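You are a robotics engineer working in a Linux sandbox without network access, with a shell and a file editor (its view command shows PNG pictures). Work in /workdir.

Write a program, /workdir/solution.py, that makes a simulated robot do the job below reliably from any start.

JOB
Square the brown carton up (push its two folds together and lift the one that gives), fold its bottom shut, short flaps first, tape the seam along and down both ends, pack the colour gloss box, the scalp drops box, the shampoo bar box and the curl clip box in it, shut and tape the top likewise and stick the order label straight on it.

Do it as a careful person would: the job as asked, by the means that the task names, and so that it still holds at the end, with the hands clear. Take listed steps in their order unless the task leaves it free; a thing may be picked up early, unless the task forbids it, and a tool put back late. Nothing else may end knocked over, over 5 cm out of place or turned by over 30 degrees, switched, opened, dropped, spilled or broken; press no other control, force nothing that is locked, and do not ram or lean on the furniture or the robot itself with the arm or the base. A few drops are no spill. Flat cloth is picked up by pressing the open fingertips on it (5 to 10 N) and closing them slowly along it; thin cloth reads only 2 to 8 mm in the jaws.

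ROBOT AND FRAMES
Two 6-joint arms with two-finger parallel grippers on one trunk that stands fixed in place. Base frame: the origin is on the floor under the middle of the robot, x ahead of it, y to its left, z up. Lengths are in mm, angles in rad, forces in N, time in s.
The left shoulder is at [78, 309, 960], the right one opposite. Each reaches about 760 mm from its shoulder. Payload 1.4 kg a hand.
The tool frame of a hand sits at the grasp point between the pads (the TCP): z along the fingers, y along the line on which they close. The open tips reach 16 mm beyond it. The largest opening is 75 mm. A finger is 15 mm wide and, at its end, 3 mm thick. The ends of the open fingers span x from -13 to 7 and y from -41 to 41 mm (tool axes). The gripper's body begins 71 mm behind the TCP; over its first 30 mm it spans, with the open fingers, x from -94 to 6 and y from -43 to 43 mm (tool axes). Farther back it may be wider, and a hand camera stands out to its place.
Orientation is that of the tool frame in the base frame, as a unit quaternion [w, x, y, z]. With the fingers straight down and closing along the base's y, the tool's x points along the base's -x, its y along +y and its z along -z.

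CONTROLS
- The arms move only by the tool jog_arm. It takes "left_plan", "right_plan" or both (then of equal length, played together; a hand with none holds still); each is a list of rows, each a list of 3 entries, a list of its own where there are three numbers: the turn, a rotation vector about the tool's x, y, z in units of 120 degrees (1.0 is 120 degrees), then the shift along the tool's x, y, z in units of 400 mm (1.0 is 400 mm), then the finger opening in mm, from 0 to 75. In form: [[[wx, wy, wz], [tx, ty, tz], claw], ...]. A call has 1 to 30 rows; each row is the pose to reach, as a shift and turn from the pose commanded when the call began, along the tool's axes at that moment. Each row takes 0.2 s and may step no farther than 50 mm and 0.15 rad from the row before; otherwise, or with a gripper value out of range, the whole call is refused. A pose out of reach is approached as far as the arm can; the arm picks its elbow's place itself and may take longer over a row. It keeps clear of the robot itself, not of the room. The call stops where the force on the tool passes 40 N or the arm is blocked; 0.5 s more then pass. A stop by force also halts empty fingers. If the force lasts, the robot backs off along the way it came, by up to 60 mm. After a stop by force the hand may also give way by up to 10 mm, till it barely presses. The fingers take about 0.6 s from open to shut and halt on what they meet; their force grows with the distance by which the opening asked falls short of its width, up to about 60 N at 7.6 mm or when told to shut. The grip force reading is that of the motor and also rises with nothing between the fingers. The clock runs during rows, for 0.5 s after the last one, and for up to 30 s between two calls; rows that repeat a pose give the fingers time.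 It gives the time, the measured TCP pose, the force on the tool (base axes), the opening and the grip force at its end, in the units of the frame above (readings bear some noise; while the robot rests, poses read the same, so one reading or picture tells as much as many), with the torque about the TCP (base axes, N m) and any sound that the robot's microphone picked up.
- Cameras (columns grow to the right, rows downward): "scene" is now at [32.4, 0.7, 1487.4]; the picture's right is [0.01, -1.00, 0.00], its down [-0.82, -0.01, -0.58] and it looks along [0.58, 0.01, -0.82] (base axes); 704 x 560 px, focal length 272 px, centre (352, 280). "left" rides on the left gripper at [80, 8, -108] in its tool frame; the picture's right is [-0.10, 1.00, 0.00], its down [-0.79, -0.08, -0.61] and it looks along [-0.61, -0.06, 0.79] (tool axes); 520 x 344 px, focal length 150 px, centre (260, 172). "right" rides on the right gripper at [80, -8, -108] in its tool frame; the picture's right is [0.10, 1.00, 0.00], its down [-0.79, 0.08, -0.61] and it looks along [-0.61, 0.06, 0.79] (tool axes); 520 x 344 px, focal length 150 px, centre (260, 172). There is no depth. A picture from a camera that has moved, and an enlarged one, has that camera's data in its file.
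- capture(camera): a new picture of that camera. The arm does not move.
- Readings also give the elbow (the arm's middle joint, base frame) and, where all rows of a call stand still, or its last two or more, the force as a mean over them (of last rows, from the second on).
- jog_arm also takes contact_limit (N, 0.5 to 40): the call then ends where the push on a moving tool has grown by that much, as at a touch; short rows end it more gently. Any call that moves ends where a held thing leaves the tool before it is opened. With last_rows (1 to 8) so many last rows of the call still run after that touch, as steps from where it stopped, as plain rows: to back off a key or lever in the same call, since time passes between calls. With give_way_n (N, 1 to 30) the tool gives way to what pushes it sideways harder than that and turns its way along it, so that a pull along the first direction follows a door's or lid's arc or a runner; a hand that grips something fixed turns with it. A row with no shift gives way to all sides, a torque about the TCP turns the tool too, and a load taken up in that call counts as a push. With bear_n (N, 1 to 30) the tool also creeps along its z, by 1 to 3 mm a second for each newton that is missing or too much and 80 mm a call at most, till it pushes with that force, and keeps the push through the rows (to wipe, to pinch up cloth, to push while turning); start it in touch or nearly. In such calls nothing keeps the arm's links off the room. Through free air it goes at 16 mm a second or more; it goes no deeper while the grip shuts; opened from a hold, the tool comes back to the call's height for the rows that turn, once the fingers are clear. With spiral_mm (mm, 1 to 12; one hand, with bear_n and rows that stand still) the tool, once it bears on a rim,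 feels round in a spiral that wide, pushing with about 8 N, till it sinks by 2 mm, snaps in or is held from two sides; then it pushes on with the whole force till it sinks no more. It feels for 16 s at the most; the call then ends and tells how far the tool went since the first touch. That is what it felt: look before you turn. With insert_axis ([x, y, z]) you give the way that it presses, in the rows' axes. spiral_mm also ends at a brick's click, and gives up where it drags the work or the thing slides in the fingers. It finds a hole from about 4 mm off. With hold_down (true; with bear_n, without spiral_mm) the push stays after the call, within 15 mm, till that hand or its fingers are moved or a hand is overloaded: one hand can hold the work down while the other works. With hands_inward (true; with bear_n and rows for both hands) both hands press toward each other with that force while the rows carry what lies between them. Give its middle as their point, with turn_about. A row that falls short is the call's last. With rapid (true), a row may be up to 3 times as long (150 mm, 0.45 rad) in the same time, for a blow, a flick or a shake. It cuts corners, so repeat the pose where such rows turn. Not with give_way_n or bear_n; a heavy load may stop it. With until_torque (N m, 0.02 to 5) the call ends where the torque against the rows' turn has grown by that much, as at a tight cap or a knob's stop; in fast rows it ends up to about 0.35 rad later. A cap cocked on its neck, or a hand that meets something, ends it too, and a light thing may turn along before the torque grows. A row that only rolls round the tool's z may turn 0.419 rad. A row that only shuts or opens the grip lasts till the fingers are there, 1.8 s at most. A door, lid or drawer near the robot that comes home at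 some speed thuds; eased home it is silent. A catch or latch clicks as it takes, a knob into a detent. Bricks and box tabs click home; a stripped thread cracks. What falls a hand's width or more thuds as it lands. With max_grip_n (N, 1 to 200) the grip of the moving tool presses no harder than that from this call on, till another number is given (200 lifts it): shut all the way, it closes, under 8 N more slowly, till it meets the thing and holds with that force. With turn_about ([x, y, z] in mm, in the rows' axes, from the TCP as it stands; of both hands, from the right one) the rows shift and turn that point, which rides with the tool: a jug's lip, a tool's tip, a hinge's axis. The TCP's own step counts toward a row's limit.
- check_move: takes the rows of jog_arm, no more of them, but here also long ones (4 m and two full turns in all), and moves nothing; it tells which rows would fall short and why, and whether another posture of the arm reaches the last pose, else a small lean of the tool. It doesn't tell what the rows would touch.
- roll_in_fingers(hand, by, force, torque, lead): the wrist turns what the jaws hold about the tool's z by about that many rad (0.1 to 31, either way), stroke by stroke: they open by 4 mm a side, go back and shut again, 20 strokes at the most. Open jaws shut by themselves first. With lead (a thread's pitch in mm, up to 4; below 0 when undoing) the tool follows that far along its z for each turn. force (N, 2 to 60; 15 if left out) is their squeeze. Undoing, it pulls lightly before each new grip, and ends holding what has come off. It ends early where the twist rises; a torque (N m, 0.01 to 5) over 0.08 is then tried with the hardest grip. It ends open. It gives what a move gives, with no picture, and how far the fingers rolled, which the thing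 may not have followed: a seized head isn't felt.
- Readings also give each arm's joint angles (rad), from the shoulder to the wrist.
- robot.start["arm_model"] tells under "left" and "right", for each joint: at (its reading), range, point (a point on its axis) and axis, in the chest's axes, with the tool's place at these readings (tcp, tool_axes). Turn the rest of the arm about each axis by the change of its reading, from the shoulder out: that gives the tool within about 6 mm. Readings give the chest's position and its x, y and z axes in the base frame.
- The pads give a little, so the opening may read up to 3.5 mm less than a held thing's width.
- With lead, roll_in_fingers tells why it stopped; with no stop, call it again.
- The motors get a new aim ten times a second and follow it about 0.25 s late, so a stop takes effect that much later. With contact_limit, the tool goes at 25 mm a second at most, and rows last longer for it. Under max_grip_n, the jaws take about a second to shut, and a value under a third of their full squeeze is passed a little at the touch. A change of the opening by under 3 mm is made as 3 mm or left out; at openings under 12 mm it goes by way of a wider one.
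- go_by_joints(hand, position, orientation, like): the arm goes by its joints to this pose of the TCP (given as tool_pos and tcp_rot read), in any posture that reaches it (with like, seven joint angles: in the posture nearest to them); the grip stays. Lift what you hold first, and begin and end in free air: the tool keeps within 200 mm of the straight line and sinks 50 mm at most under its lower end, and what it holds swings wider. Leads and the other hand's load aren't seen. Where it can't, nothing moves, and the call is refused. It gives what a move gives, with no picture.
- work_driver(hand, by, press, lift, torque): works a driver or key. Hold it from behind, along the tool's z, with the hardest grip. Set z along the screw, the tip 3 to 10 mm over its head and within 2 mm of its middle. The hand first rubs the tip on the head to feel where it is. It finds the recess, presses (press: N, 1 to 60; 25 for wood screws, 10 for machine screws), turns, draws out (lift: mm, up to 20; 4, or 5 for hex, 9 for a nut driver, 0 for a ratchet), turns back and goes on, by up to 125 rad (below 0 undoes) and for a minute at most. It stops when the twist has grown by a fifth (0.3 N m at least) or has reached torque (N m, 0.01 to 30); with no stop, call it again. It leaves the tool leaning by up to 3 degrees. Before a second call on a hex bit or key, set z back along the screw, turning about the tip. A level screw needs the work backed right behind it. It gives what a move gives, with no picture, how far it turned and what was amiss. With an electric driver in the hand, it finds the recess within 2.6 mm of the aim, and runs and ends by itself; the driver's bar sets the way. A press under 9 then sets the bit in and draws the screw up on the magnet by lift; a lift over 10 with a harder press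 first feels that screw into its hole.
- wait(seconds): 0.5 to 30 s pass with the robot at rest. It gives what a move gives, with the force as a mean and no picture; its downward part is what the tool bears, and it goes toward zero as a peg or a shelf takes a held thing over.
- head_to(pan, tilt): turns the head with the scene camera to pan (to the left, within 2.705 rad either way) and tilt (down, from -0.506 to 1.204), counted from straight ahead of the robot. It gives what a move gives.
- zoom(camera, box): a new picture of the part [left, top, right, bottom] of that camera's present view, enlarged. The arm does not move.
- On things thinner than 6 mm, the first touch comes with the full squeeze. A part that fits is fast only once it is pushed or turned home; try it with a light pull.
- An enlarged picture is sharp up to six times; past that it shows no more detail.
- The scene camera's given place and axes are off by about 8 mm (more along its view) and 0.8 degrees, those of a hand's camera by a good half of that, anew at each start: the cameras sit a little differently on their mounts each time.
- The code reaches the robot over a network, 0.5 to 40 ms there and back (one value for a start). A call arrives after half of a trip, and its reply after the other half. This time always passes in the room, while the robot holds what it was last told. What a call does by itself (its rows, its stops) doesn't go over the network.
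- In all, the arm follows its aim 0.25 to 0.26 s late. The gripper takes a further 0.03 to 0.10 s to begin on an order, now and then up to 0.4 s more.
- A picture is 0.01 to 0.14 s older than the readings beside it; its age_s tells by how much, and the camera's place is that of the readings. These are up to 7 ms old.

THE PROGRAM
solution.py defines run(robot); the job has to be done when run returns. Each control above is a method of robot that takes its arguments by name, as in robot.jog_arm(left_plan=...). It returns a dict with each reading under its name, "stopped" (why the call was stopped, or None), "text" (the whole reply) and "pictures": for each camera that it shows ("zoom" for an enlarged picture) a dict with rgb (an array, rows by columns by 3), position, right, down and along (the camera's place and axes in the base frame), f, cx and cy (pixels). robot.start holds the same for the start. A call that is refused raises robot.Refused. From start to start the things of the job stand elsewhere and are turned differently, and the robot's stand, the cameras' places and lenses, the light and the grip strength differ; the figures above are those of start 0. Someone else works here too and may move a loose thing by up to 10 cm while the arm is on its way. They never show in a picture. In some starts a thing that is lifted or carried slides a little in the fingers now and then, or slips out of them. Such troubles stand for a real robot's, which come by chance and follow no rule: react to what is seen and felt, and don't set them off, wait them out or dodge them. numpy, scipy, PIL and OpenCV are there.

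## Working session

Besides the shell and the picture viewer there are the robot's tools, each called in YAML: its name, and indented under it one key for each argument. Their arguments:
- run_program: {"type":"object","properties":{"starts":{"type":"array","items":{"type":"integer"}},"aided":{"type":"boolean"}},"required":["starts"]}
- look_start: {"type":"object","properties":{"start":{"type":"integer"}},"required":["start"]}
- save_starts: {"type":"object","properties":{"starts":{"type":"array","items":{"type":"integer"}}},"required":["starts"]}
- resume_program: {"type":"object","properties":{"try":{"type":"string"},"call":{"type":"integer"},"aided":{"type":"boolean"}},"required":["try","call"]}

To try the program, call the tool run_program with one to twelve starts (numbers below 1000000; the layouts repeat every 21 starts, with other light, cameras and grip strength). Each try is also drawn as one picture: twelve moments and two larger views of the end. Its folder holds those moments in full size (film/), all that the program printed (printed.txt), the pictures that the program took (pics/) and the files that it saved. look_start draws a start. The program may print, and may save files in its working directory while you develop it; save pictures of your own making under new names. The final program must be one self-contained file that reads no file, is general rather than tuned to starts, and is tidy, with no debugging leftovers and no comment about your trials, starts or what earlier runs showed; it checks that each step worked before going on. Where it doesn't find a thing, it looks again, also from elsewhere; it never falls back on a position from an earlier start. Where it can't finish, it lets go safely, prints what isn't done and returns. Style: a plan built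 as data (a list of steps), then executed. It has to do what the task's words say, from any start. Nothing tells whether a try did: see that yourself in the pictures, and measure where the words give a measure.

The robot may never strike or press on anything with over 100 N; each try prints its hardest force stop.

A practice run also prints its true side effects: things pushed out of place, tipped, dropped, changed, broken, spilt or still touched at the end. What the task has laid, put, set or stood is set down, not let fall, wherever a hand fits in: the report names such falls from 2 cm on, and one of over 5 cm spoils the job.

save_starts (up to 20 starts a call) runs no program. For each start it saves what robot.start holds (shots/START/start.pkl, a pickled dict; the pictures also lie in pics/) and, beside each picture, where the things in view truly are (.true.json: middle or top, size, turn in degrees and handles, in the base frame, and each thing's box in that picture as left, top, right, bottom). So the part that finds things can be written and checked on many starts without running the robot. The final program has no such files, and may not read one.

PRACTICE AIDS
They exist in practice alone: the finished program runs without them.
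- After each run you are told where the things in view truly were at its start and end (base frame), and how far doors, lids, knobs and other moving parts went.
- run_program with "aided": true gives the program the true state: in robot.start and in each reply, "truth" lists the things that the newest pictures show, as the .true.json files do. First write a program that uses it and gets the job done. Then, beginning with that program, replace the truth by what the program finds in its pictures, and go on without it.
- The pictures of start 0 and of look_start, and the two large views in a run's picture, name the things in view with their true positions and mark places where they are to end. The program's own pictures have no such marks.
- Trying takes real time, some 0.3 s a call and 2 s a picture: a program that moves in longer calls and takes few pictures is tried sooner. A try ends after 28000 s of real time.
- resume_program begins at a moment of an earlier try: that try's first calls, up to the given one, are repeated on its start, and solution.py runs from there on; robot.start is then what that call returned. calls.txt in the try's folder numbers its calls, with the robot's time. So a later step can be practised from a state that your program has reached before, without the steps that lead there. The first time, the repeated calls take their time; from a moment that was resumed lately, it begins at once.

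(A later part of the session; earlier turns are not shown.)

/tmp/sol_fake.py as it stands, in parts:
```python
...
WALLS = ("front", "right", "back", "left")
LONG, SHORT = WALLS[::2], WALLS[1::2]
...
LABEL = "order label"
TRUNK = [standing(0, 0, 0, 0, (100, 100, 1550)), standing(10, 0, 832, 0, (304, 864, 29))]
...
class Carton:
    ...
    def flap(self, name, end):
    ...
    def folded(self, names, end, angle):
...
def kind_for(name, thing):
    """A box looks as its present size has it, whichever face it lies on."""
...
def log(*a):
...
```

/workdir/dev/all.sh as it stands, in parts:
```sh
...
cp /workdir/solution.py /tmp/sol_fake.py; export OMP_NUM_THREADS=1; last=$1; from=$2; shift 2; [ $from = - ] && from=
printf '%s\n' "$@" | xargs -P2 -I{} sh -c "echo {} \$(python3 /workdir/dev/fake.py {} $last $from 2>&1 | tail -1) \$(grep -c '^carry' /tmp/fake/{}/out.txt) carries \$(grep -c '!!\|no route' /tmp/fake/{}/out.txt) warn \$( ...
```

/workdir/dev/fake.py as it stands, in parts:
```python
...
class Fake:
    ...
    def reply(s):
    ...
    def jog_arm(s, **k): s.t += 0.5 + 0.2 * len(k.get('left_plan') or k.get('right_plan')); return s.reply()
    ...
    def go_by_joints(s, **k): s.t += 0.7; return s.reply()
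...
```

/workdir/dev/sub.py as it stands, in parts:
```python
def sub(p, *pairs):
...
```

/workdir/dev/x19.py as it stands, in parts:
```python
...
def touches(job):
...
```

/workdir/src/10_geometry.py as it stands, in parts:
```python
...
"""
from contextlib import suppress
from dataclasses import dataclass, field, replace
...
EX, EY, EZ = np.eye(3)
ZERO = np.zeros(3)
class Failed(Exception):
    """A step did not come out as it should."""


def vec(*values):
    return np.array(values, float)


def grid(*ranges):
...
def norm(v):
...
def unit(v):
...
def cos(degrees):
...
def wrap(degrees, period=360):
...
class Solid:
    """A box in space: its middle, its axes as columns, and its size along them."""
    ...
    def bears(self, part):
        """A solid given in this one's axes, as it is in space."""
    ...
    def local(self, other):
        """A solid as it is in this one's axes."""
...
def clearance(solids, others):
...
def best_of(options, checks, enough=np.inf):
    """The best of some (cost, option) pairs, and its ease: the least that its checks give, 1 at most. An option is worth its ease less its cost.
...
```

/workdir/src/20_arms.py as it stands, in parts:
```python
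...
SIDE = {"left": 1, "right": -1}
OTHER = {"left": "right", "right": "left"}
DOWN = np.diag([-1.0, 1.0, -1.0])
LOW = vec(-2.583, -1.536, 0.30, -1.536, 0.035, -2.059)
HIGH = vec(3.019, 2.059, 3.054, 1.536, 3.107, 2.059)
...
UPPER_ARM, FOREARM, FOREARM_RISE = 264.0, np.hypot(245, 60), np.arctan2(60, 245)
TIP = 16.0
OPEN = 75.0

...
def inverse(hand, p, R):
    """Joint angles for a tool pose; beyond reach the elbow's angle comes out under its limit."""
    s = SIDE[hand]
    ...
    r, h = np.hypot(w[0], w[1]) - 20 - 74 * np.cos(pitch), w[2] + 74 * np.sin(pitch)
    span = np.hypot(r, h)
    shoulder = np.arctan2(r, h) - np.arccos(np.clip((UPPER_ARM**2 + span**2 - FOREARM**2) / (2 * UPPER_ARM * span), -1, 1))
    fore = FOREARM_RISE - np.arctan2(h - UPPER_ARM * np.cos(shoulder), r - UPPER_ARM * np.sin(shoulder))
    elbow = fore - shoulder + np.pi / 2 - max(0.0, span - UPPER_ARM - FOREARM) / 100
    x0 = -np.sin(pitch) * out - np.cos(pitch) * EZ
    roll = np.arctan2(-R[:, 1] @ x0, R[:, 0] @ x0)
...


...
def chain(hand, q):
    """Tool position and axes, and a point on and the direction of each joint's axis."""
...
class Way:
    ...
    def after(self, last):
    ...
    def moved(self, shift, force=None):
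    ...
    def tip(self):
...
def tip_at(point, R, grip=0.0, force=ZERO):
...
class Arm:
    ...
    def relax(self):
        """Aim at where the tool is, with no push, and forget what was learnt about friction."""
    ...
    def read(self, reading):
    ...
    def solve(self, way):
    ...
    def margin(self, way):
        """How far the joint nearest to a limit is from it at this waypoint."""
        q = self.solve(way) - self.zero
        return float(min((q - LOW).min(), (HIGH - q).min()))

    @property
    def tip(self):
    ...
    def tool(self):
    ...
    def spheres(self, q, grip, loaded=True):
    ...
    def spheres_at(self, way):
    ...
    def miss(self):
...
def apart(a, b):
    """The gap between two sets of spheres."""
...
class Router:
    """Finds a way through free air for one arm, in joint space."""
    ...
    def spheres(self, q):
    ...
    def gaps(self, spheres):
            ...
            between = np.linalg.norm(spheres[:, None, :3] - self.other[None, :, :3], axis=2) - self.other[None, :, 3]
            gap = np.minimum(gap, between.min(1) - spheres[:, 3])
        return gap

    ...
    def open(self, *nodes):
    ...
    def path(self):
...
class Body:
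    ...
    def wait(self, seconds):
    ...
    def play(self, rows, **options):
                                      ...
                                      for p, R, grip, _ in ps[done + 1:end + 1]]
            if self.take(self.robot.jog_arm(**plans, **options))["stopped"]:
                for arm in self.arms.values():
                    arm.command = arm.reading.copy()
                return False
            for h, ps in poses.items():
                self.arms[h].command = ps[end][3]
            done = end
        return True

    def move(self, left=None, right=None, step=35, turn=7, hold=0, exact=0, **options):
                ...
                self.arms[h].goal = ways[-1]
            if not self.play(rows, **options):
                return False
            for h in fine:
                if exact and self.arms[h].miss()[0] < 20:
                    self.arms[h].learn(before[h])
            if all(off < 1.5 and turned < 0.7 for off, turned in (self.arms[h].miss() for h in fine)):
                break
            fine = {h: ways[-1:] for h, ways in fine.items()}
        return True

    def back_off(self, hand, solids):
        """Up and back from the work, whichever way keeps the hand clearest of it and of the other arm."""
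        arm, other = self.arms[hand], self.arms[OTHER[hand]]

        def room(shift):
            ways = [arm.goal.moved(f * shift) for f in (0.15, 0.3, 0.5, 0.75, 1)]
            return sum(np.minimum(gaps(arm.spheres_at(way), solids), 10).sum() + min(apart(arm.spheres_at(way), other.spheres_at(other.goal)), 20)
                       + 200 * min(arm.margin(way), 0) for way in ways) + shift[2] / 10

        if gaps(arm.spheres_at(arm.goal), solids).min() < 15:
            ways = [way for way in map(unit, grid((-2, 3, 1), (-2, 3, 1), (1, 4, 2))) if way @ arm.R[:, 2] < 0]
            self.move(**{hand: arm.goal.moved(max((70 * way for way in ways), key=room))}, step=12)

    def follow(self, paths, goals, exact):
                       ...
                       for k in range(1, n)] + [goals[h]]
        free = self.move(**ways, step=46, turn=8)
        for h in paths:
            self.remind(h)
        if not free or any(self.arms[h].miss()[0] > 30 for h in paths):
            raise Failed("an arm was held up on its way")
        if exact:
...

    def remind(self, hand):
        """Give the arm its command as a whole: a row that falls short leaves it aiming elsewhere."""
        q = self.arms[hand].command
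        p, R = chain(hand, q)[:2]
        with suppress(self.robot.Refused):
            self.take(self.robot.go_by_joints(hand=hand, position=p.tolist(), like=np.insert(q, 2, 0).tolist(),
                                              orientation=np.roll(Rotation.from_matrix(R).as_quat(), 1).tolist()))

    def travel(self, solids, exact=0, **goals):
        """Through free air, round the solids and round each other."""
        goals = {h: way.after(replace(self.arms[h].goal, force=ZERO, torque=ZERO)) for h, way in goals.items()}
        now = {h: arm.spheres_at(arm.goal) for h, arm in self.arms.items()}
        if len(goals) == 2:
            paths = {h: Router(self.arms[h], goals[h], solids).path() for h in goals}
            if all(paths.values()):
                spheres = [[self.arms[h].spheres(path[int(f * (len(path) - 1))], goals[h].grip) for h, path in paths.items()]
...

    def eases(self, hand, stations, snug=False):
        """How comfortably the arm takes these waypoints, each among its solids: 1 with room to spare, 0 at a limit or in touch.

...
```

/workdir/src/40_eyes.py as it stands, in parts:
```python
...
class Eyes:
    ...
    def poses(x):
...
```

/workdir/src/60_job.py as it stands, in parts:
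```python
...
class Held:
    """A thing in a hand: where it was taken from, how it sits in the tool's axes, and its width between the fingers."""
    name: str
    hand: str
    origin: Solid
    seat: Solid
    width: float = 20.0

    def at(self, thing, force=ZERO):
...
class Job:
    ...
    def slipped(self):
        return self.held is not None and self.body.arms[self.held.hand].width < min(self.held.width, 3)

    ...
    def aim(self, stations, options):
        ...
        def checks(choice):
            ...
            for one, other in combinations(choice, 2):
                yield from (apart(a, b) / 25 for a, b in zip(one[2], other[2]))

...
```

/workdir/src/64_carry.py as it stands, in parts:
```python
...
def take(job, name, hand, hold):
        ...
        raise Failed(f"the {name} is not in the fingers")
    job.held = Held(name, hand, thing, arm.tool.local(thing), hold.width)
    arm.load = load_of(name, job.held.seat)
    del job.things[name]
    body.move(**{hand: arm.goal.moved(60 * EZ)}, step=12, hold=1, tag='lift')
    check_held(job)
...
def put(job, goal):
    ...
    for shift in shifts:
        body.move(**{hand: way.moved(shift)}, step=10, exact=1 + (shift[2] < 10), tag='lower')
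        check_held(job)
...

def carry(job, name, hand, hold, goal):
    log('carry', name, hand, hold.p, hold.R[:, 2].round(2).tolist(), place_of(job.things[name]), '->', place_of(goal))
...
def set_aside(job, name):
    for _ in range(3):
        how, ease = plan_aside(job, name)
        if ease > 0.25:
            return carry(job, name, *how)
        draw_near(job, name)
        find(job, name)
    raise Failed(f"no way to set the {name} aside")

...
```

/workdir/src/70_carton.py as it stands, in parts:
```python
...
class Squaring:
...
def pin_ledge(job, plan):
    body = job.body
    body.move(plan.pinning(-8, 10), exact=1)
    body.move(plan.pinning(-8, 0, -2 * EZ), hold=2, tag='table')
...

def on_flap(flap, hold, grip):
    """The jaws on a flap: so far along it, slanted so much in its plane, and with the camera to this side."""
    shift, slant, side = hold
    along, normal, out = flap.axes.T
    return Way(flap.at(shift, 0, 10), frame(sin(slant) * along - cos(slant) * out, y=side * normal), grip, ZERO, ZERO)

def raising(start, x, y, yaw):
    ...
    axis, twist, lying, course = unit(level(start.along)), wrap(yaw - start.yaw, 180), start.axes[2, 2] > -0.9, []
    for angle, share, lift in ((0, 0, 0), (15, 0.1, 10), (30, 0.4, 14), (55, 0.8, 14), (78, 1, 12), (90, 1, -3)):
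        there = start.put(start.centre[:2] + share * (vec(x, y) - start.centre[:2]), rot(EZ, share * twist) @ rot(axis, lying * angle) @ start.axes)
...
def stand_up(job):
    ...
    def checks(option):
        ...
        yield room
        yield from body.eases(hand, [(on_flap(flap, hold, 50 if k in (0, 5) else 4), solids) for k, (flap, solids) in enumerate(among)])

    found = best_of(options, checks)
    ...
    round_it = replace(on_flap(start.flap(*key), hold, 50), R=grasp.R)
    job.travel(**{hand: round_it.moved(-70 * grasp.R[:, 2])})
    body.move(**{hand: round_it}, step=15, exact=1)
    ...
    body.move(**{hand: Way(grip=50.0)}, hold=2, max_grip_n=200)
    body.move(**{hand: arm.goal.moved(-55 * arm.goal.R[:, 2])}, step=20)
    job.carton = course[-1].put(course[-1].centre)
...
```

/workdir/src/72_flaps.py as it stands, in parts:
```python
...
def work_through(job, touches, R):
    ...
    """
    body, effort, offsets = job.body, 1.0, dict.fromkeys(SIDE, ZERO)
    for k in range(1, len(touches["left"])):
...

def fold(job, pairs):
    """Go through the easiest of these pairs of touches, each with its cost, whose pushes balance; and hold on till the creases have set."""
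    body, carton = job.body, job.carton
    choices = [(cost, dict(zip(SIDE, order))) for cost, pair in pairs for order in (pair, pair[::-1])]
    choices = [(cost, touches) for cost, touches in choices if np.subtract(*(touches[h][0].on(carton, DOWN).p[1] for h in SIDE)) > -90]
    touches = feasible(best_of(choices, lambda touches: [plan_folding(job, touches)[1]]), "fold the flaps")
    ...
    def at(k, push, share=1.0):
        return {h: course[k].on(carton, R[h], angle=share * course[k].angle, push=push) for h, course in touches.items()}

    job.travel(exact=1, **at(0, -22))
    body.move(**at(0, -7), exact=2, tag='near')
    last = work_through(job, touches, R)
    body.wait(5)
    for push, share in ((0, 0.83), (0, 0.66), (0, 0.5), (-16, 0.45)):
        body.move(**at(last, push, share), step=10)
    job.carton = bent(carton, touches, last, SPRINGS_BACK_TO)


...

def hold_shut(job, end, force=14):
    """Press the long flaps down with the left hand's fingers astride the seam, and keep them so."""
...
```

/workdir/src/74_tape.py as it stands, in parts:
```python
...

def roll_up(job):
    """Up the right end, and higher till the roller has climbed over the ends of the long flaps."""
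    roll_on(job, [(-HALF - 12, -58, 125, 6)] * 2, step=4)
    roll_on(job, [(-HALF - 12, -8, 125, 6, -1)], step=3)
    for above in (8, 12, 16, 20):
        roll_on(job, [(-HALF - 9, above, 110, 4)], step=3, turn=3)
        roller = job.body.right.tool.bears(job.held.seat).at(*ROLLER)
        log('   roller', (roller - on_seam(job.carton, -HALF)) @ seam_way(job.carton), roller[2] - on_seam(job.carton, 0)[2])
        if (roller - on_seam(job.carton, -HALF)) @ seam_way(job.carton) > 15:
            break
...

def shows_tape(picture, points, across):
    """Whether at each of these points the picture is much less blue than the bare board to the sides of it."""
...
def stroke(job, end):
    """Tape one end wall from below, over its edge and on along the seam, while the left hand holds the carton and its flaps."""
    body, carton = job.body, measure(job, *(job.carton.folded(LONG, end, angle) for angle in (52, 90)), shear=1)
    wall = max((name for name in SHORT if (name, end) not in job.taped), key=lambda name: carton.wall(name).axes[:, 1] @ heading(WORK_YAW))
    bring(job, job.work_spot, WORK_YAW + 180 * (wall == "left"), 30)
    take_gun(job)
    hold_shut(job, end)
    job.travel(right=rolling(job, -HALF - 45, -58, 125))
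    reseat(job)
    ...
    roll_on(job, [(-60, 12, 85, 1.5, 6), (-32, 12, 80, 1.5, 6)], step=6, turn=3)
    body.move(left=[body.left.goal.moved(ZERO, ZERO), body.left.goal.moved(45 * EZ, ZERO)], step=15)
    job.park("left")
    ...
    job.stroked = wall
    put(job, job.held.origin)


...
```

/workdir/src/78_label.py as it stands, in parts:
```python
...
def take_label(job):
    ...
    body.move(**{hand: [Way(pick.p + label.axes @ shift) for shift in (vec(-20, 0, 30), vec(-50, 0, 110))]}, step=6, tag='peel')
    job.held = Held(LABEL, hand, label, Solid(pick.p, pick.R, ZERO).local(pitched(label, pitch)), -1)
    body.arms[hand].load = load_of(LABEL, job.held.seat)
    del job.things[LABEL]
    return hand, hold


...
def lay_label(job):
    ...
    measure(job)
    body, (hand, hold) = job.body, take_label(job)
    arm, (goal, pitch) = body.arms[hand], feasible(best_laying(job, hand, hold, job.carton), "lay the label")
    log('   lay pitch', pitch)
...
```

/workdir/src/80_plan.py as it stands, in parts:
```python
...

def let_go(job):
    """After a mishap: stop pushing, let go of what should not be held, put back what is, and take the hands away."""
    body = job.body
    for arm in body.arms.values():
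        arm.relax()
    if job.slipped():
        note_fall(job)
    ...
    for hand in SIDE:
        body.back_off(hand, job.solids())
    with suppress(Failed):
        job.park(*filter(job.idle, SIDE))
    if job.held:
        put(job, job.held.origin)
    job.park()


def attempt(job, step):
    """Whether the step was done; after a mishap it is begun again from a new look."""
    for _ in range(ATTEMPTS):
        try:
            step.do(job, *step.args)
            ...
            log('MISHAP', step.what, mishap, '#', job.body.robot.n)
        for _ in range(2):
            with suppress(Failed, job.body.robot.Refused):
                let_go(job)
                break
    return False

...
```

```bash
cd /workdir; cat dev/sub.py; cat > /tmp/ed1.py <<'E'
import sys; sys.path.insert(0,'/workdir/dev')
from sub import sub
sub('src/10_geometry.py','from contextlib import suppress','import re\nfrom contextlib import suppress',
'''    """A step did not come out as it should."""
''','''    """A step did not come out as it should."""


class Crowded(Failed):
    """The robot has cut a move short to keep its arms apart."""
''')
sub('src/20_arms.py',
'TIP = 16.0\n','STRETCH = 515.0\nTIP = 16.0\n',
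'''"""Joint angles for a tool pose; beyond reach the elbow's angle comes out under its limit."""''','''"""Joint angles for a tool pose, or for the nearest one to which the arm stretches."""''',
'''    span = np.hypot(r, h)
''','''    r, h = vec(r, h) * min(1, STRETCH / np.hypot(r, h))
    span = np.hypot(r, h)
''',
'''    elbow = fore - shoulder + np.pi / 2 - max(0.0, span - UPPER_ARM - FOREARM) / 100
''','''    elbow = fore - shoulder + np.pi / 2
''',
'''        """How far the joint nearest to a limit is from it at this waypoint."""
        q = self.solve(way) - self.zero
        return float(min((q - LOW).min(), (HIGH - q).min()))
''','''        """How far the joint nearest to a limit is from it at this waypoint; 50 mm short of full stretch count as a radian."""
        q = self.solve(way)
        span = (UPPER_ARM + FOREARM) * np.cos((q[2] - FOREARM_RISE) / 2)
        return float(min((q - self.zero - LOW).min(), (HIGH + self.zero - q).min(), (STRETCH - 0.5 - span) / 50))
''',
'''            gap = np.minimum(gap, between.min(1) - spheres[:, 3])''','''            gap = np.minimum(gap, between.min(1) - spheres[:, 3] - 15)''',
'''            if self.take(self.robot.jog_arm(**plans, **options))["stopped"]:
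                for arm in self.arms.values():
                    arm.command = arm.reading.copy()
                return False
            for h, ps in poses.items():
                self.arms[h].command = ps[end][3]
            done = end
        return True
''','''            reply = self.take(self.robot.jog_arm(**plans, **options))
            cut_short = reply["stopped"] or "out of reach" in reply["text"]
            for h, ps in poses.items():
                self.arms[h].command = self.arms[h].reading.copy() if cut_short else ps[end][3]
            if cut_short:
                raise Failed("a hand has run into something or lost its hold") if reply["stopped"] else Crowded("the arms are in each other's way")
            done = end
''',
'''            if not self.play(rows, **options):
                return False
            for h in fine:
                if exact and self.arms[h].miss()[0] < 20:
''','''            self.play(rows, **options)
            for h in fine:
                if exact and self.arms[h].miss()[0] < 20 and self.arms[h].margin(self.arms[h].goal) > 0.02:
''',
'''            fine = {h: ways[-1:] for h, ways in fine.items()}
        return True
''','''            fine = {h: ways[-1:] for h, ways in fine.items()}
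''',
'''            return sum(np.minimum(gaps(arm.spheres_at(way), solids), 10).sum() + min(apart(arm.spheres_at(way), other.spheres_at(other.goal)), 20)
                       + 200 * min(arm.margin(way), 0) for way in ways) + shift[2] / 10

        if gaps(arm.spheres_at(arm.goal), solids).min() < 15:
''','''            return sum(np.minimum(gaps(arm.spheres_at(way), solids), 10).sum() + min(apart(arm.spheres_at(way), beside), 45)
                       + 200 * min(arm.margin(way) - 0.05, 0) for way in ways) + shift[2] / 10

        if gaps(arm.spheres_at(arm.goal), solids).min() < 15 or apart(arm.spheres_at(arm.goal), beside) < 40:
''',
'''        arm, other = self.arms[hand], self.arms[OTHER[hand]]

        def room''','''        arm, other = self.arms[hand], self.arms[OTHER[hand]]
        beside = other.spheres_at(other.goal)

        def room''',
'''        free = self.move(**ways, step=46, turn=8)
        for h in paths:
            self.remind(h)
        if not free or any(self.arms[h].miss()[0] > 30 for h in paths):
''','''        self.move(**ways, step=46, turn=8)
        if any(self.arms[h].miss()[0] > 30 for h in paths):
''',
'''    def remind(self, hand):
        """Give the arm its command as a whole: a row that falls short leaves it aiming elsewhere."""
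        q = self.arms[hand].command
        p, R = chain(hand, q)[:2]
        with suppress(self.robot.Refused):
            self.take(self.robot.go_by_joints(hand=hand, position=p.tolist(), like=np.insert(q, 2, 0).tolist(),
                                              orientation=np.roll(Rotation.from_matrix(R).as_quat(), 1).tolist()))
''','''    def remind(self, hand):
        """Give the arm its command as a whole, since rows only tell it how far to go on."""
        q = self.arms[hand].command
        p, R = chain(hand, q)[:2]
        with suppress(self.robot.Refused):
            self.take(self.robot.go_by_joints(hand=hand, position=p.tolist(), like=np.insert(q, 2, 0).tolist(),
                                              orientation=np.roll(Rotation.from_matrix(R).as_quat(), 1).tolist()))

    def halt(self, hand):
        """Stay where the hand is, and stop pushing."""
        arm = self.arms[hand]
        arm.command = arm.reading.copy()
        self.remind(hand)
        arm.relax()
''',
'''        self.move(**ways, step=46, turn=8)
''','''        self.move(**ways, step=46, turn=8)
        for h in paths:
            self.remind(h)
''')
s=open('src/20_arms.py').read()
a=s.index('    def travel(self, solids'); b=s.index('    def eases(')
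s=s[:a]+'''    def routes(self, solids, goals):
        """The legs that take the hands to their goals, each a path for one hand or, where they stay well apart, for both."""
        if len(goals) == 2:
            paths = {h: Router(self.arms[h], goals[h], solids).path() for h in goals}
            if all(paths.values()) and all(apart(*(self.arms[h].spheres(path[int(f * (len(path) - 1))], goals[h].grip) for h, path in paths.items())) > 70
                                           for f in np.linspace(0, 1, 25)):
                return [paths]
        for order in (list(goals), list(goals)[::-1])[:len(goals)]:
            there, legs = {h: arm.spheres_at(arm.goal) for h, arm in self.arms.items()}, []
            for h in order:
                legs.append({h: Router(self.arms[h], goals[h], solids, there[OTHER[h]]).path()})
                there[h] = self.arms[h].spheres_at(goals[h])
            if all(path for leg in legs for path in leg.values()):
                return legs
        raise Crowded("no free way for the arm")

    def travel(self, solids, exact=0, **goals):
        """Through free air, round the solids and round each other; hands that are hemmed in back off first."""
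        goals = {h: way.after(replace(self.arms[h].goal, force=ZERO, torque=ZERO)) for h, way in goals.items()}
        for last_try in (False, False, True):
            try:
                for paths in self.routes(solids, goals):
                    self.follow(paths, goals, exact)
                return
            except Crowded:
                if last_try:
                    raise
            for hand in goals:
                self.halt(hand)
            for hand in goals:
                with suppress(Crowded):
                    self.back_off(hand, solids)

'''+s[b:]
open('src/20_arms.py','w').write(s)
sub('src/10_geometry.py','import re\n','', '"""The robot has cut a move short to keep its arms apart."""','"""An arm has no room for its move."""')
sub('src/20_arms.py','''        if gaps(arm.spheres_at(arm.goal), solids).min() < 15 or''','''        if gaps(arm.spheres_at(arm.goal), solids).min() < 20 or''')

sub('src/60_job.py',
'''                yield from (apart(a, b) / 25 for a, b in zip(one[2], other[2]))''','''                yield from (np.interp(apart(a, b), (-25, 12, 50), (-1, 0.5, 1)) for a, b in zip(one[2], other[2]))''',
'''    """A thing in a hand: where it was taken from, how it sits in the tool's axes, and its width between the fingers."""''','''    """A thing in a hand: how and from where it was taken, and how it sits in the tool's axes."""''',
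'''    origin: Solid
    seat: Solid
    width: float = 20.0
''','''    hold: "Hold"
    origin: Solid
    seat: Solid
''',
'''< min(self.held.width, 3)''','''< min(self.held.hold.width - 1, 3)''')

sub('src/64_carry.py',
'Held(name, hand, thing, arm.tool.local(thing), hold.width)','Held(name, hand, hold, thing, arm.tool.local(thing))',
'''arm.goal.moved(60 * EZ)}, step=12''','''arm.goal.moved(55 * EZ)}, step=12''',
'''step=10, exact=1 + (shift[2] < 10), tag='lower')''','''step=10, exact=2, tag='lower')''',
'''def carry(job, name, hand, hold, goal):''','''def put_back(job):
    """Set the held thing down where it was taken from, or as near there as there is room."""
    held, solids, others = job.held, job.solids(), job.solids("table")

    def checks(goal):
        parts = [goal.bears(part) for part in kind_for(held.name, goal).bulk]
        yield min(job.on_table(parts) - job.on_table([held.origin]), job.on_table(parts), 0) / 10 + 1
        yield clearance(parts, others) / 5
        yield from (4 * ease for ease in job.body.eases(held.hand, [(held.at(goal).moved(shift), solids) for shift in way_down(job, goal)], True))

    goals = [(norm(shift) / 400, held.origin.moved(shift)) for shift in grid((-150, 151, 30), (-150, 151, 30), (0, 1, 1))]
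    put(job, best_of(goals, checks)[0])


def carry(job, name, hand, hold, goal):''')

sub('src/70_carton.py',
'((0, 0, 0), (15, 0.1, 10), (30, 0.4, 14), (55, 0.8, 14), (78, 1, 12), (90, 1, -3))','((0, 0, 0), (15, 0.1, 14), (30, 0.4, 24), (55, 0.8, 30), (78, 1, 26), (90, 1, 16), (90, 1, -3))',
'''        yield from body.eases(hand, [(on_flap(flap, hold, 50 if k in (0, 5) else 4), solids) for k, (flap, solids) in enumerate(among)])
''','''        yield from body.eases(hand, [(on_flap(flap, hold, 4), solids) for flap, solids in among[1:-1]])
        yield from body.eases(hand, [(on_flap(flap, hold, 50, back), solids) for flap, solids in (among[0], among[-1]) for back in (0, 52)])
''',
'''def on_flap(flap, hold, grip):
    """The jaws on a flap: so far along it, slanted so much in its plane, and with the camera to this side."""''','''def on_flap(flap, hold, grip, off=0):
    """The jaws on a flap, or drawn so far off it: so far along it, slanted so much in its plane, and with the camera to this side."""''',
'flap.at(shift, 0, 10), frame','flap.at(shift, 0, 10 + off), frame',
'''    job.travel(**{hand: round_it.moved(-70 * grasp.R[:, 2])})''','''    job.travel(exact=1, **{hand: round_it.moved(58 * start.flap(*key).axes[:, 2])})''',
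'''    body.move(**{hand: arm.goal.moved(-55 * arm.goal.R[:, 2])}, step=20)''','''    body.move(**{hand: arm.goal.moved(55 * EZ)}, step=15)''')

s=open('src/72_flaps.py').read()
a=s.index('    body, effort, offsets = job.body'); b=s.index('def fold(job, pairs)')
s=s[:a]+'''    body, effort = job.body, 1.0
    for k in range(1, len(touches["left"])):
        stage = {h: course[k] for h, course in touches.items()}
        working = [h for h, touch in stage.items() if touch.push > 0 and not touch.firm]
        for _ in range(10):
            ways = {h: touch.on(job.carton, R[h], push=touch.push * (effort if h in working else 1)) for h, touch in stage.items()}
            try:
                body.move(**ways, step=5, hold=1)
            except Crowded:
                effort *= 0.8
                break
            lag = sum((ways[h].p - body.arms[h].p) @ ways[h].force for h in working) / max([norm(ways[h].force) for h in working], default=1)
            log(f'  trace {k} f={effort:.1f} lag={lag:.0f}', *[f"{h[0]} a={stage[h].angle:.0f} e={(body.arms[h].p - ways[h].p).round()}" for h in SIDE])
            effort = float(np.clip(effort + lag / 25, 0.5, 3.5))
            if lag < 6:
                break
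        else:
            break
    return k


'''+s[b:]
a=s.index('def hold_shut(')
s=s[:a]+'''def hold_shut(job, end, beside, force=14):
    """Press the long flaps down with the left hand's fingers astride the seam, and keep them so, clear of the right hand at this waypoint."""
    body, carton = job.body, job.carton
    shut = carton.folded(WALLS, end, 90)
    among = job.solids("carton") + shut.solids()

    def at(R, above, grip, share=0.0):
        return tip_at(on_seam(carton, 76, above), R, grip, -share * force * EZ)

    R = feasible(job.aim(lambda h, axes: [(at(axes, above, 44), among) if h == "left" else (beside, TRUNK) for above in (0, 30, 60)],
                         {"left": astride(np.cross(seam_way(carton), EZ)), "right": [beside.R]}), "hold the flaps")["left"]
    job.travel(exact=1, left=at(R, 64, 70))
    body.move(left=[at(R, 36, 70), at(R, 22, 58, 0.5), at(R, 10, 46, 0.8), at(R, 1, 40, 1)], step=6, hold=2, tag='shut')
    job.carton = shut
    flaps = glimpse(job, *(shut.folded([name], end, 50) for name in LONG), shear=1).flaps
    if body.left.tip[2] - on_seam(carton, 76)[2] > 12 or min(flaps[name, end] for name in LONG) < 90:
        raise Failed("the long flaps do not shut")


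'''
open('src/72_flaps.py','w').write(s)
sub('src/72_flaps.py',
'''    body, carton = job.body, job.carton
    choices = [(cost, dict''','''    body = job.body
    choices = [(cost, dict''',
'touches[h][0].on(carton, DOWN)','touches[h][0].on(job.carton, DOWN)',
'course[k].on(carton, R[h], angle=share','course[k].on(job.carton, R[h], angle=share',
'''    body.move(**at(0, -7), exact=2, tag='near')
    last = work_through(job, touches, R)
    body.wait(5)
''','''    planned = job.carton
    if norm(glimpse(job, shear=1).centre - planned.centre) > 15 or abs(wrap(job.carton.yaw - planned.yaw)) > 6:
        raise Failed("the carton has moved")
    body.move(**at(0, -7), exact=2, tag='near')
    last = work_through(job, touches, R)
    body.wait(5)
    job.carton = bent(job.carton, touches, last, SPRINGS_BACK_TO)
''',
'''        body.move(**at(last, push, share), step=10)
    job.carton = bent(carton, touches, last, SPRINGS_BACK_TO)
''','''        body.move(**at(last, push, share), step=10)
''')

s=open('src/74_tape.py').read()
a=s.index('def roll_up('); b=s.index('def shows_tape')
s=s[:a]+'''def roll_up(job):
    """Up the right end, and lightly over its edge, where the roller would else catch on the flaps' ends or leap ahead."""
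    roll_on(job, [(-HALF - 12, -58, 125, 6)] * 2, step=4)
    roll_on(job, [(-HALF - 12, -6, 125, 6, -1)], step=3)
    roll_on(job, [(-HALF - 12, 24, 115), (-HALF + 10, 22, 100)], step=5, turn=4, exact=2)
    roll_on(job, [(-HALF + 10, 12, 100, 0, 6)] * 2, step=3)


'''+s[b:]
open('src/74_tape.py','w').write(s)
sub('src/74_tape.py',
'''    body, carton = job.body, measure(job, *(job.carton.folded(LONG, end, angle) for angle in (52, 90)), shear=1)
''','''    body, carton = job.body, measure(job, *(job.carton.folded(LONG, end, angle) for angle in (52, 90)), shear=1)
    if min(carton.flaps[name, end] for name in LONG) < 90:
        fold_long(job, end)
''',
'    hold_shut(job, end)\n','    hold_shut(job, end, rolling(job, -32, 12, 80))\n',
'''body.left.goal.moved(45 * EZ, ZERO)], step=15)''','''body.left.goal.moved(45 * unit(EZ - body.left.goal.R[:, 2]), ZERO)], step=15)''',
'    put(job, job.held.origin)\n','    put_back(job)\n')

sub('src/78_label.py',
'''    job.held = Held(LABEL, hand, label, Solid(pick.p, pick.R, ZERO).local(pitched(label, pitch)), -1)''','''    job.held = Held(LABEL, hand, hold, label, Solid(pick.p, pick.R, ZERO).local(pitched(label, pitch)))''',
'''    del job.things[LABEL]
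    return hand, hold
''','''    del job.things[LABEL]
''',
'''    body, (hand, hold) = job.body, take_label(job)
''','''    if not job.held:
        take_label(job)
    body, hand, hold = job.body, job.held.hand, job.held.hold
''')
sub('src/80_plan.py',
'''def let_go(job):
    """After a mishap: stop pushing, let go of what should not be held, put back what is, and take the hands away."""
    body = job.body
    for arm in body.arms.values():
        arm.relax()
''','''def let_go(job, for_good):
    """After a mishap: stop pushing, let go of what should not be held, put back what is, and take the hands away.

    The label, which would stick wherever it is put, stays in the hand while there is another try.
    """
    body = job.body
    for hand in SIDE:
        body.halt(hand)
''',
'''        body.back_off(hand, job.solids())
''','''        with suppress(Crowded):
            body.back_off(hand, job.solids())
''',
'''    if job.held:
        put(job, job.held.origin)
    job.park()
''','''    if job.held and (job.held.name != LABEL or for_good):
        put_back(job)
    job.park(*filter(job.idle, SIDE))
''',
'''    for _ in range(ATTEMPTS):
        try:''','''    for k in range(1, ATTEMPTS + 1):
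        try:''',
'''        for _ in range(2):
            with suppress(Failed, job.body.robot.Refused):
                let_go(job)
                break
    return False''','''        for _ in range(3):
            with suppress(Failed, job.body.robot.Refused):
                let_go(job, k == ATTEMPTS)
                break
        else:
            break
    return False''')
E
python3 /tmp/ed1.py; cat src/40_eyes.py | sed -n 1,110p
```

```text
def sub(p, *pairs):
    p = '/workdir/' + p; s = open(p).read()
    for a, b in zip(pairs[::2], pairs[1::2]):
        assert s.count(a) == 1, (p, a, s.count(a))
        s = s.replace(a, b)
    open(p, 'w').write(s)
# ---------------------------------------------------------------- the cameras

@dataclass
class Picture:
    """A picture with its camera's place, its axes (right, down, along) as columns, and the pixels that the arms may hide."""
    camera: str
    rgb: np.ndarray
    p: np.ndarray
    R: np.ndarray
    f: float
    c: np.ndarray
    hidden: np.ndarray = None

    @classmethod
    def given(cls, camera, shot):
        return cls(camera, np.asarray(shot["rgb"], np.uint8), vec(*shot["position"]),
                   frame(shot["along"], x=vec(*shot["right"])), shot["f"], vec(shot["cx"], shot["cy"]) - 0.5)

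    @property
    def size(self):
        return np.array(self.rgb.shape[1::-1])

    @cached_property
    def hsv(self):
        return cv2.cvtColor(cv2.GaussianBlur(self.rgb / np.float32(255), (0, 0), 1), cv2.COLOR_RGB2HSV).transpose(2, 0, 1)

    @cached_property
    def tones(self):
        """Brightness and, magnified, two colour differences, all as ratios."""
        logs = np.log(cv2.GaussianBlur(self.rgb.astype(np.float32), (0, 0), 0.7) + 25)
        return logs @ np.float32([(0.33, 2, 0.5), (0.33, -2, 0.5), (0.33, 0, -1)])

    def depth(self, points):
        return (points - self.p) @ self.R[:, 2]

    def pixels(self, points):
        d = (points - self.p) @ self.R
        return self.c + self.f * d[..., :2] / np.maximum(d[..., 2:], 1)

    def beyond(self, pixels):
        """Points far out on the rays through these pixels."""
        return self.p + 3000 * ((pixels - self.c) / self.f @ self.R[:, :2].T + self.R[:, 2])

    def covered(self, spheres):
        """The pixels in which any of the spheres shows."""
        mask = np.zeros(self.rgb.shape[:2], np.uint8)
        ring = np.array([heading(a) for a in range(0, 360, 30)])
        for *centre, radius in spheres:
            if self.depth(vec(*centre)) > radius + 2:
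                rim = centre + radius * ring @ frame(centre - self.p, y=self.R[:, 1]).T
                cv2.fillConvexPoly(mask, np.clip(self.pixels(rim), -9999, 9999).astype(np.int32), 1)
        return mask > 0


class Eyes:
    """Takes pictures and tells where they were truly taken from."""

    def __init__(self, body):
        self.body = body
        self.whole = {camera: Picture.given(camera, shot) for camera, shot in body.robot.start["pictures"].items()}
        self.mounts = {"scene": (ZERO, np.eye(3))}
        for hand, arm in body.arms.items():
            p, R = chain(hand, arm.reading)[:2]
            self.mounts[hand] = (self.whole[hand].p - p) @ R, R.T @ self.whole[hand].R

    def placed(self, picture):
        bearer = self.body.arms.get(picture.camera, self.whole["scene"])
        offset, axes = self.mounts[picture.camera]
        return replace(picture, p=bearer.p + bearer.R @ offset, R=bearer.R @ axes)

    def correct(self, mounts, joints):
        self.mounts = mounts
        for hand, arm in self.body.arms.items():
            arm.zero, arm.shift = joints[hand]
            arm.read(self.body.last)
            arm.goal = replace(arm.goal, p=arm.p, R=arm.R)

    def turn_head(self, pan, tilt):
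        self.body.take(self.body.robot.head_to(pan=pan, tilt=tilt))
        self.whole["scene"] = Picture.given("scene", self.body.robot.capture(camera="scene")["pictures"]["scene"])

    def look(self, camera, target=None, span=None):
        """A new picture: the whole view, or one so many mm wide round the target."""
        if camera in SIDE:
            self.body.wait(0.5)
        if target is None:
            shot = self.body.robot.capture(camera=camera)["pictures"][camera]
        else:
            whole = self.placed(self.whole[camera])
            half = whole.size / 2 * np.clip(span * whole.f / max(whole.depth(target), 1) / whole.size[0], 1 / 6, 1)
            middle = np.clip(whole.pixels(target), half, whole.size - half)
            box = np.r_[middle - half, middle + half].round().astype(int).tolist()
            shot = self.body.robot.zoom(camera=camera, box=box)["pictures"]["zoom"]
        picture = self.placed(Picture.given(camera, shot))
        return replace(picture, hidden=picture.covered(self.body.spheres()))


def sample(image, pixels):
    return cv2.remap(image, pixels.astype(np.float32), None, cv2.INTER_LINEAR, borderMode=cv2.BORDER_REPLICATE)


def landmarks(picture):
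    """Marks that can be told again from elsewhere: their rays in the camera's axes, and what they look like.

    They are sought in a stereographic copy, where a wide lens does not stretch them.
    """
    scale = 2 * picture.f * (1.0 if picture.camera == "scene" else 2.2)
    rim = (np.array(list(product((0, 0.5, 1), repeat=2))) * picture.size - picture.c) / picture.f
    rim = scale * rim / (1 + np.sqrt(1 + (rim**2).sum(1, keepdims=True)))
```

```bash
cd /workdir; cat src/45_fit.py
```

```text
# ---------------------------------------------------------------- finding things in pictures

def ramp(value, low, high):
    return np.clip((value - low) / (high - low), 0, 1).astype(np.float32)


def hued(hue, spread, vivid):
    """Tells for each pixel, from 0 to 1, how well it has this hue and at least this saturation."""
    def tint(picture):
        h, s, v = picture.hsv
        return ramp(np.abs(wrap(h - hue)), spread + 4, spread - 4) * ramp(s, 0.6 * vivid, vivid) * ramp(v, 0.1, 0.2)
    return tint


def cardboard(picture):
    """Board is yellower and lighter than the other browns in view."""
    h, s, v = picture.hsv
    brown = hued(31, 19, 0.25)(picture) * ramp(s, 0.75, 0.65)
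    shade = h + 12 * np.log(v + 0.02)
    middle = np.percentile(shade[brown > 0.5], (20, 97)).mean() if (brown > 0.5).any() else 0
    return brown * ramp(shade, middle - 5, middle + 5)


def white(picture):
    h, s, v = picture.hsv
    return ramp(s, 0.25, 0.15) * ramp(v, 0.45, 0.6)


def round_about(place, reach):
    return np.column_stack([place[:2] - reach, place[:2] + reach])


def spots(picture, tint, parts, area, yaws):
    """Places on the table (x, y, yaw), the best first, where these parts, given about the origin,
    would cover what has this tint and leave bare what is round them."""
    height = np.mean([part.centre[2] for part in parts])
    eye = picture.p - vec(*np.mean(area, 1), 0)
    radius = max(np.linalg.norm(part.corners() - height * EZ, axis=1).max() for part in parts) * 1.4
    cell = max(3.0, radius / 60)
    half = int(radius / cell) + 6
    grid = np.stack(np.meshgrid(*(np.arange(low - half * cell, high + half * cell, cell) for low, high in area), [height], indexing="ij"), -1)[:, :, 0]
    pixels = picture.pixels(grid)
    plan = sample(tint(picture) * ~picture.hidden, pixels) * ((pixels >= 0) & (pixels < picture.size)).all(-1)
    rays = 3 * np.stack(np.meshgrid(*[cell * np.arange(-half, half + 1)] * 2, [height], indexing="ij"), -1).reshape(-1, 3) - 2 * eye
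    matches = []
    for yaw in yaws:
        inside = np.any([part.hides(eye @ rot(EZ, yaw), rays @ rot(EZ, yaw)) for part in parts], 0).reshape(2 * half + 1, -1)
        ring = ndimage.binary_dilation(inside, iterations=5) & ~inside
        matches.append(cv2.filter2D(plan, -1, inside / inside.sum() - ring / ring.sum())[half:-half, half:-half])
    match, turn, grid = np.max(matches, 0), np.argmax(matches, 0), grid[half:-half, half:-half, :2]
    enough, places = max(0.6 * match.max(), 0.12), []
    while match.max() >= enough and len(places) < 6:
        best = np.unravel_index(match.argmax(), match.shape)
        places.append(vec(*grid[best], yaws[turn[best]]))
        match[np.linalg.norm(grid - grid[best], axis=-1) < 80] = 0
    return places


def edge_marks(picture, solids, others, spacing):
    """Pieces of the solids' edges that are open to the camera: each one's solid, its middle in that solid's axes and in space, and its run."""
    marks = []
    for k, solid in enumerate(solids):
        for a, b in solid.edges(picture.p):
            count = int(norm(b - a) / spacing + 0.7)
            middles = [a + (i + 0.5) / count * (b - a) for i in range(count)]
            marks += [(k, *middle, *solid.at(*middle), *(solid.axes @ (b - a) / count)) for middle in middles]
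    marks = np.array(marks).reshape(-1, 10)
    marks = marks[(picture.depth(marks[:, 4:7]) > 40) & ~np.any([solid.hides(picture.p, marks[:, 4:7]) for solid in solids + others], 0)]
    return marks[:, 0].astype(int), *np.split(marks[:, 1:], 3, axis=1)


def edge_like(contrast):
    return contrast**2 / (contrast**2 + 0.08**2)


def edge_maps(picture):
    """For twelve directions, by how much more each pixel looks like an edge that runs so than like one across it."""
    (by_row, by_column), blur = np.gradient(picture.tones, axis=(0, 1)), max(picture.f / 140, 2)
    maps = np.array([edge_like(2 * np.linalg.norm(by_row * cos(a) - by_column * sin(a), axis=2)) for a in range(0, 180, 15)], np.float32)
    maps = np.array([cv2.GaussianBlur(cv2.dilate(plane, np.ones((int(blur) | 1,) * 2)), (0, 0), blur / 2) for plane in maps - np.roll(maps, 6, axis=0)])
    return np.pad(((maps - 0.12) * ~picture.hidden)[:, 1:-1, 1:-1], ((0, 0), (1, 1), (1, 1)))


def sweep(picture, maps, solids, others, middle, reach, twists):
    """The shift (x, y) of up to reach and the twist about middle with which the solids' edges best lie on the picture's."""
    _, _, points, runs = edge_marks(picture, solids, others, 16)
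    shifts, found = np.array(grid((-reach, reach + 1, 6), (-reach, reach + 1, 6), (0, 1))), []
    for twist in twists:
        at, run = middle + (points - middle) @ rot(EZ, twist).T, runs @ rot(EZ, twist).T
        ways = np.arctan2(*(picture.pixels(at + run) - picture.pixels(at)).T[::-1]) * 12 / np.pi
        column, row = np.clip(picture.pixels(shifts[:, None] + at) + 0.5, 0, picture.size - 1).astype(int).T
        scores = maps[ways.round().astype(int)[:, None] % 12, row, column].sum(0)
        found.append((scores.max(), vec(*shifts[scores.argmax(), :2], twist)))
    return max(found, key=lambda pair: pair[0])[1]


class Tracing:
    """The edges of some solids that a picture should show, and how much like an edge it looks across each, within so many mm."""

    def __init__(self, picture, solids, others, tint, reach):
        self.picture = picture
        scale = picture.f / max(picture.depth(np.mean([solid.centre for solid in solids], 0)), 80)
        owner, local, points, runs = edge_marks(picture, solids, others, max(4.0, 6 / scale))
        at, run = picture.pixels(points), picture.pixels(points + runs / 2) - picture.pixels(points - runs / 2)
        length = np.linalg.norm(run, axis=1)
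        column, row = np.clip(at, 0, picture.size - 1).astype(int).T
        shown = (length > 1.5) & ((at > 3) & (at < picture.size - 4)).all(1) & ~picture.hidden[row, column]
        self.owner, self.local, self.at, self.run = owner[shown], local[shown], at[shown], run[shown]
        self.normal = (run[shown] / length[shown, None]) @ [(0, 1), (-1, 0)]
        self.span = int(reach * scale) + 3
        self.profiles = self.across(solids, tint, max(0.6, scale * reach / 12)) if shown.any() else np.zeros((0, 2 * self.span + 1))

    def points(self, solids):
        centres, axes = (np.array([getattr(solid, k) for solid in solids])[self.owner] for k in ("centre", "axes"))
        return centres + np.einsum("nij,nj->ni", axes, self.local)

    def across(self, solids, tint, blur):
        picture = self.picture
        lines = self.at[:, None] + np.arange(-self.span - 1, self.span + 2)[:, None] * self.normal[:, None]

        def read(image):
            return np.mean([sample(image, lines + f * self.run[:, None]) for f in (-0.6, -0.3, 0, 0.3, 0.6)], 0)

        tones = read(picture.tones)
        contrast = np.linalg.norm(tones[:, 2:] - tones[:, :-2], axis=2)
        profiles = edge_like(contrast) * (0.6 + 0.4 * contrast / ndimage.maximum_filter1d(contrast + 1e-6, 7, axis=1))
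        if tint is not None:
            beside = [picture.beyond(self.at + side * 2 * self.normal) for side in (1, -1)]
            inward = np.subtract(*(np.any([solid.hides(picture.p, rays) for solid in solids], 0).astype(float) for rays in beside))
            step = ndimage.gaussian_filter1d(read(tint(picture))[:, 1:-1], 1.5 * blur + 0.5, axis=1, order=1) * 2.5 * (1.5 * blur + 0.5)
            profiles = profiles + inward[:, None] * step
        return ndimage.gaussian_filter1d(profiles, blur, axis=1)

    def offsets(self, solids):
        """How far, in pixels, the edges of these solids lie from the marked ones."""
        return ((self.picture.pixels(self.points(solids)) - self.at) * self.normal).sum(1)

    def scores(self, offsets):
        place = np.clip(offsets + self.span, 0, 2 * self.span - 1e-6)
        low, rows = place.astype(int), np.arange(len(self.owner))
        return self.profiles[rows, low] * (1 - place + low) + self.profiles[rows, low + 1] * (place - low)


def fit(shape, guess, doubt, pictures, others=(), tint=None, reaches=(30, 10, 4)):
    """The values, within some of their doubt of the guess, for which the edges of shape's solids lie on edges in the pictures.

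    It also gives how well they then do, about 0.2 where there is nothing and over 0.5 where the thing is.
    """
    rng, x, doubt = np.random.default_rng(0), np.zeros(len(guess)), vec(*doubt)
    for reach in reaches:
        tracings = [Tracing(picture, shape(guess + x * doubt), list(others), tint, reach) for picture in pictures]
        nudged = [shape(guess + (x + 0.01 * step) * doubt) for step in np.eye(len(x))]
        slopes = [np.array([tracing.offsets(solids) / 0.01 for solids in nudged]) for tracing in tracings]
        spread = np.minimum(1.5, 0.6 / (np.hstack([np.abs(slope) / tracing.span for slope, tracing in zip(slopes, tracings)]).max(1, initial=1e-6)))
        best = np.zeros(len(x))
        for size in np.geomspace(1, 0.04, 22):
            trials = best + size * spread * rng.normal(size=(160, len(x))) * (rng.random((160, len(x))) < rng.random((160, 1))**2 + 1 / len(x))
            trials[0] = best
            score = sum(tracing.scores(trials @ slope).sum(1) for slope, tracing in zip(slopes, tracings))
            best = trials[np.argmax(score - 0.5 * ((x + trials)**2).sum(1))]
        x = x + best
    scores = np.concatenate([tracing.scores(best @ slope) for slope, tracing in zip(slopes, tracings)])
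    return guess + x * doubt, float(scores.sum() / (len(scores) + 10))


def block(centre, size, kind=Solid, axes=np.eye(3)):
    return kind(vec(*centre), axes, vec(*size))


@dataclass
class Kind:
    """What a thing looks like, and how well its edges must fit for it to count as seen.

    Its parts are given in its own axes: those that show, those that have its tint, and those that take room.
    """
    size: tuple
    tint: callable = None
    sure: float = 0.8
    foot: float = TABLE
    yaws: range = range(-90, 90, 5)
    shown: list = None
    tinted: list = None
    bulk: list = None

    def __post_init__(self):
        self.shown = self.shown or [block(ZERO, self.size)]
        self.tinted, self.bulk = self.tinted or self.shown, self.bulk or self.shown

    def at(self, x, y, yaw, rise=0.0):
        return standing(x, y, self.foot + rise, yaw, self.size)

    def parts(self, place):
        return [self.at(*place).bears(part) for part in self.shown]

    def guesses(self, area, picture):
        """Places in the area where it may be; each is tried again by itself, as the camera sees it from there."""
        parts = [self.at(0, 0, 0).bears(part) for part in self.tinted]
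        return [again for place in spots(picture, self.tint, parts, area, self.yaws)
                for again in spots(picture, self.tint, parts, round_about(place, 30), self.yaws)[:1]]

    def confirm(self, place, pictures, others):
        """Its place (x, y, yaw, and if given its rise) near this one, as the pictures show it; None if it is not there."""
        place, score = fit(self.parts, place, (6, 6, 3, 4)[:len(place)], pictures, others, self.tint, (14, 7, 3))
        log('   confirm', place, round(score, 2))
        return place if score > self.sure else None

    def seek(self, area, pictures, others):
        """Its place in this area of the first picture; None if it is not there."""
        reach, guesses = np.clip(max(self.size) / 6, 20, 60), self.guesses(area, pictures[0])
        for starts in (guesses, [place + vec(0, 0, turn * self.yaws.step) for place in guesses[:2] for turn in (-12, -6, 6, 12, 18)]):
            rough = [fit(self.parts, place, (reach / 2, reach / 2, 2 * self.yaws.step), pictures[:1] + pictures[1::3], others, self.tint, (reach, reach / 3, 6))
                     for place in starts]
            found = self.confirm(max(rough, key=lambda pair: pair[1])[0], pictures, others) if rough else None
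            if found is not None:
                return found
        return None


FLAT = Carton(ZERO, np.column_stack([EY, EZ, EX]), 2.0)
FLAT_KIND = Kind((LENGTH, WIDTH, 0), cardboard, 0.5, 0.0, range(45, 136, 5), FLAT.placed(0, 0, 0).solids())
GUN_RED = [block((-90, -17.5, -1), (128, 25, 22)), block(ROLL + 24 * EZ, (75, 75, 1), Drum)]
EASEL = block((-29, 0, 0), (2, 420, 297), axes=rot(EY, 27))
KINDS = {
    **{name: Kind(size, hued(*tint)) for (name, size), tint in zip(BOXES.items(), ((264, 18, 0.3), (145, 28, 0.25), (56, 11, 0.35), (322, 27, 0.17)))},
    GUN: Kind((307, 125, 58), hued(0, 12, 0.45), 0.68, yaws=range(-180, 180, 5), tinted=GUN_RED,
              shown=GUN_RED + [block(ROLL, (107, 107, 48), Drum), block(ROLLER, (24, 24, 54), Drum), block(ROLL + 26 * EZ, (28, 28, 5), Drum)],
              bulk=[block((-90, -17.5, -4), (128, 25, 40)), block(ROLL, (100, 100, 58)), block((110, -35, 0), (87, 55, 58))]),
    LABEL: Kind((114, 76, 0.8), white, 0.9, TABLE + 74.6),
    "label feeder": Kind((118, 120, 75)),
    "leaflet": Kind((193, 420, 265), white, 0.8, yaws=range(-30, 31, 3), shown=[EASEL], tinted=[block((-45, 0, -125), (110, 430, 2))],
                    bulk=[replace(EASEL, size=vec(8, 420, 297)), block((67, 0, 0), (60, 420, 265))]),
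    "table": Kind((700, 1200, 25), hued(27, 13, 0.38), 0.45, TABLE - 25, range(-2, 3))}


def kind_for(name, thing):
    """A box looks as its present size has it, whichever face it lies on."""
    return Kind(tuple(thing.size), KINDS[name].tint) if name in BOXES else KINDS[name]
```

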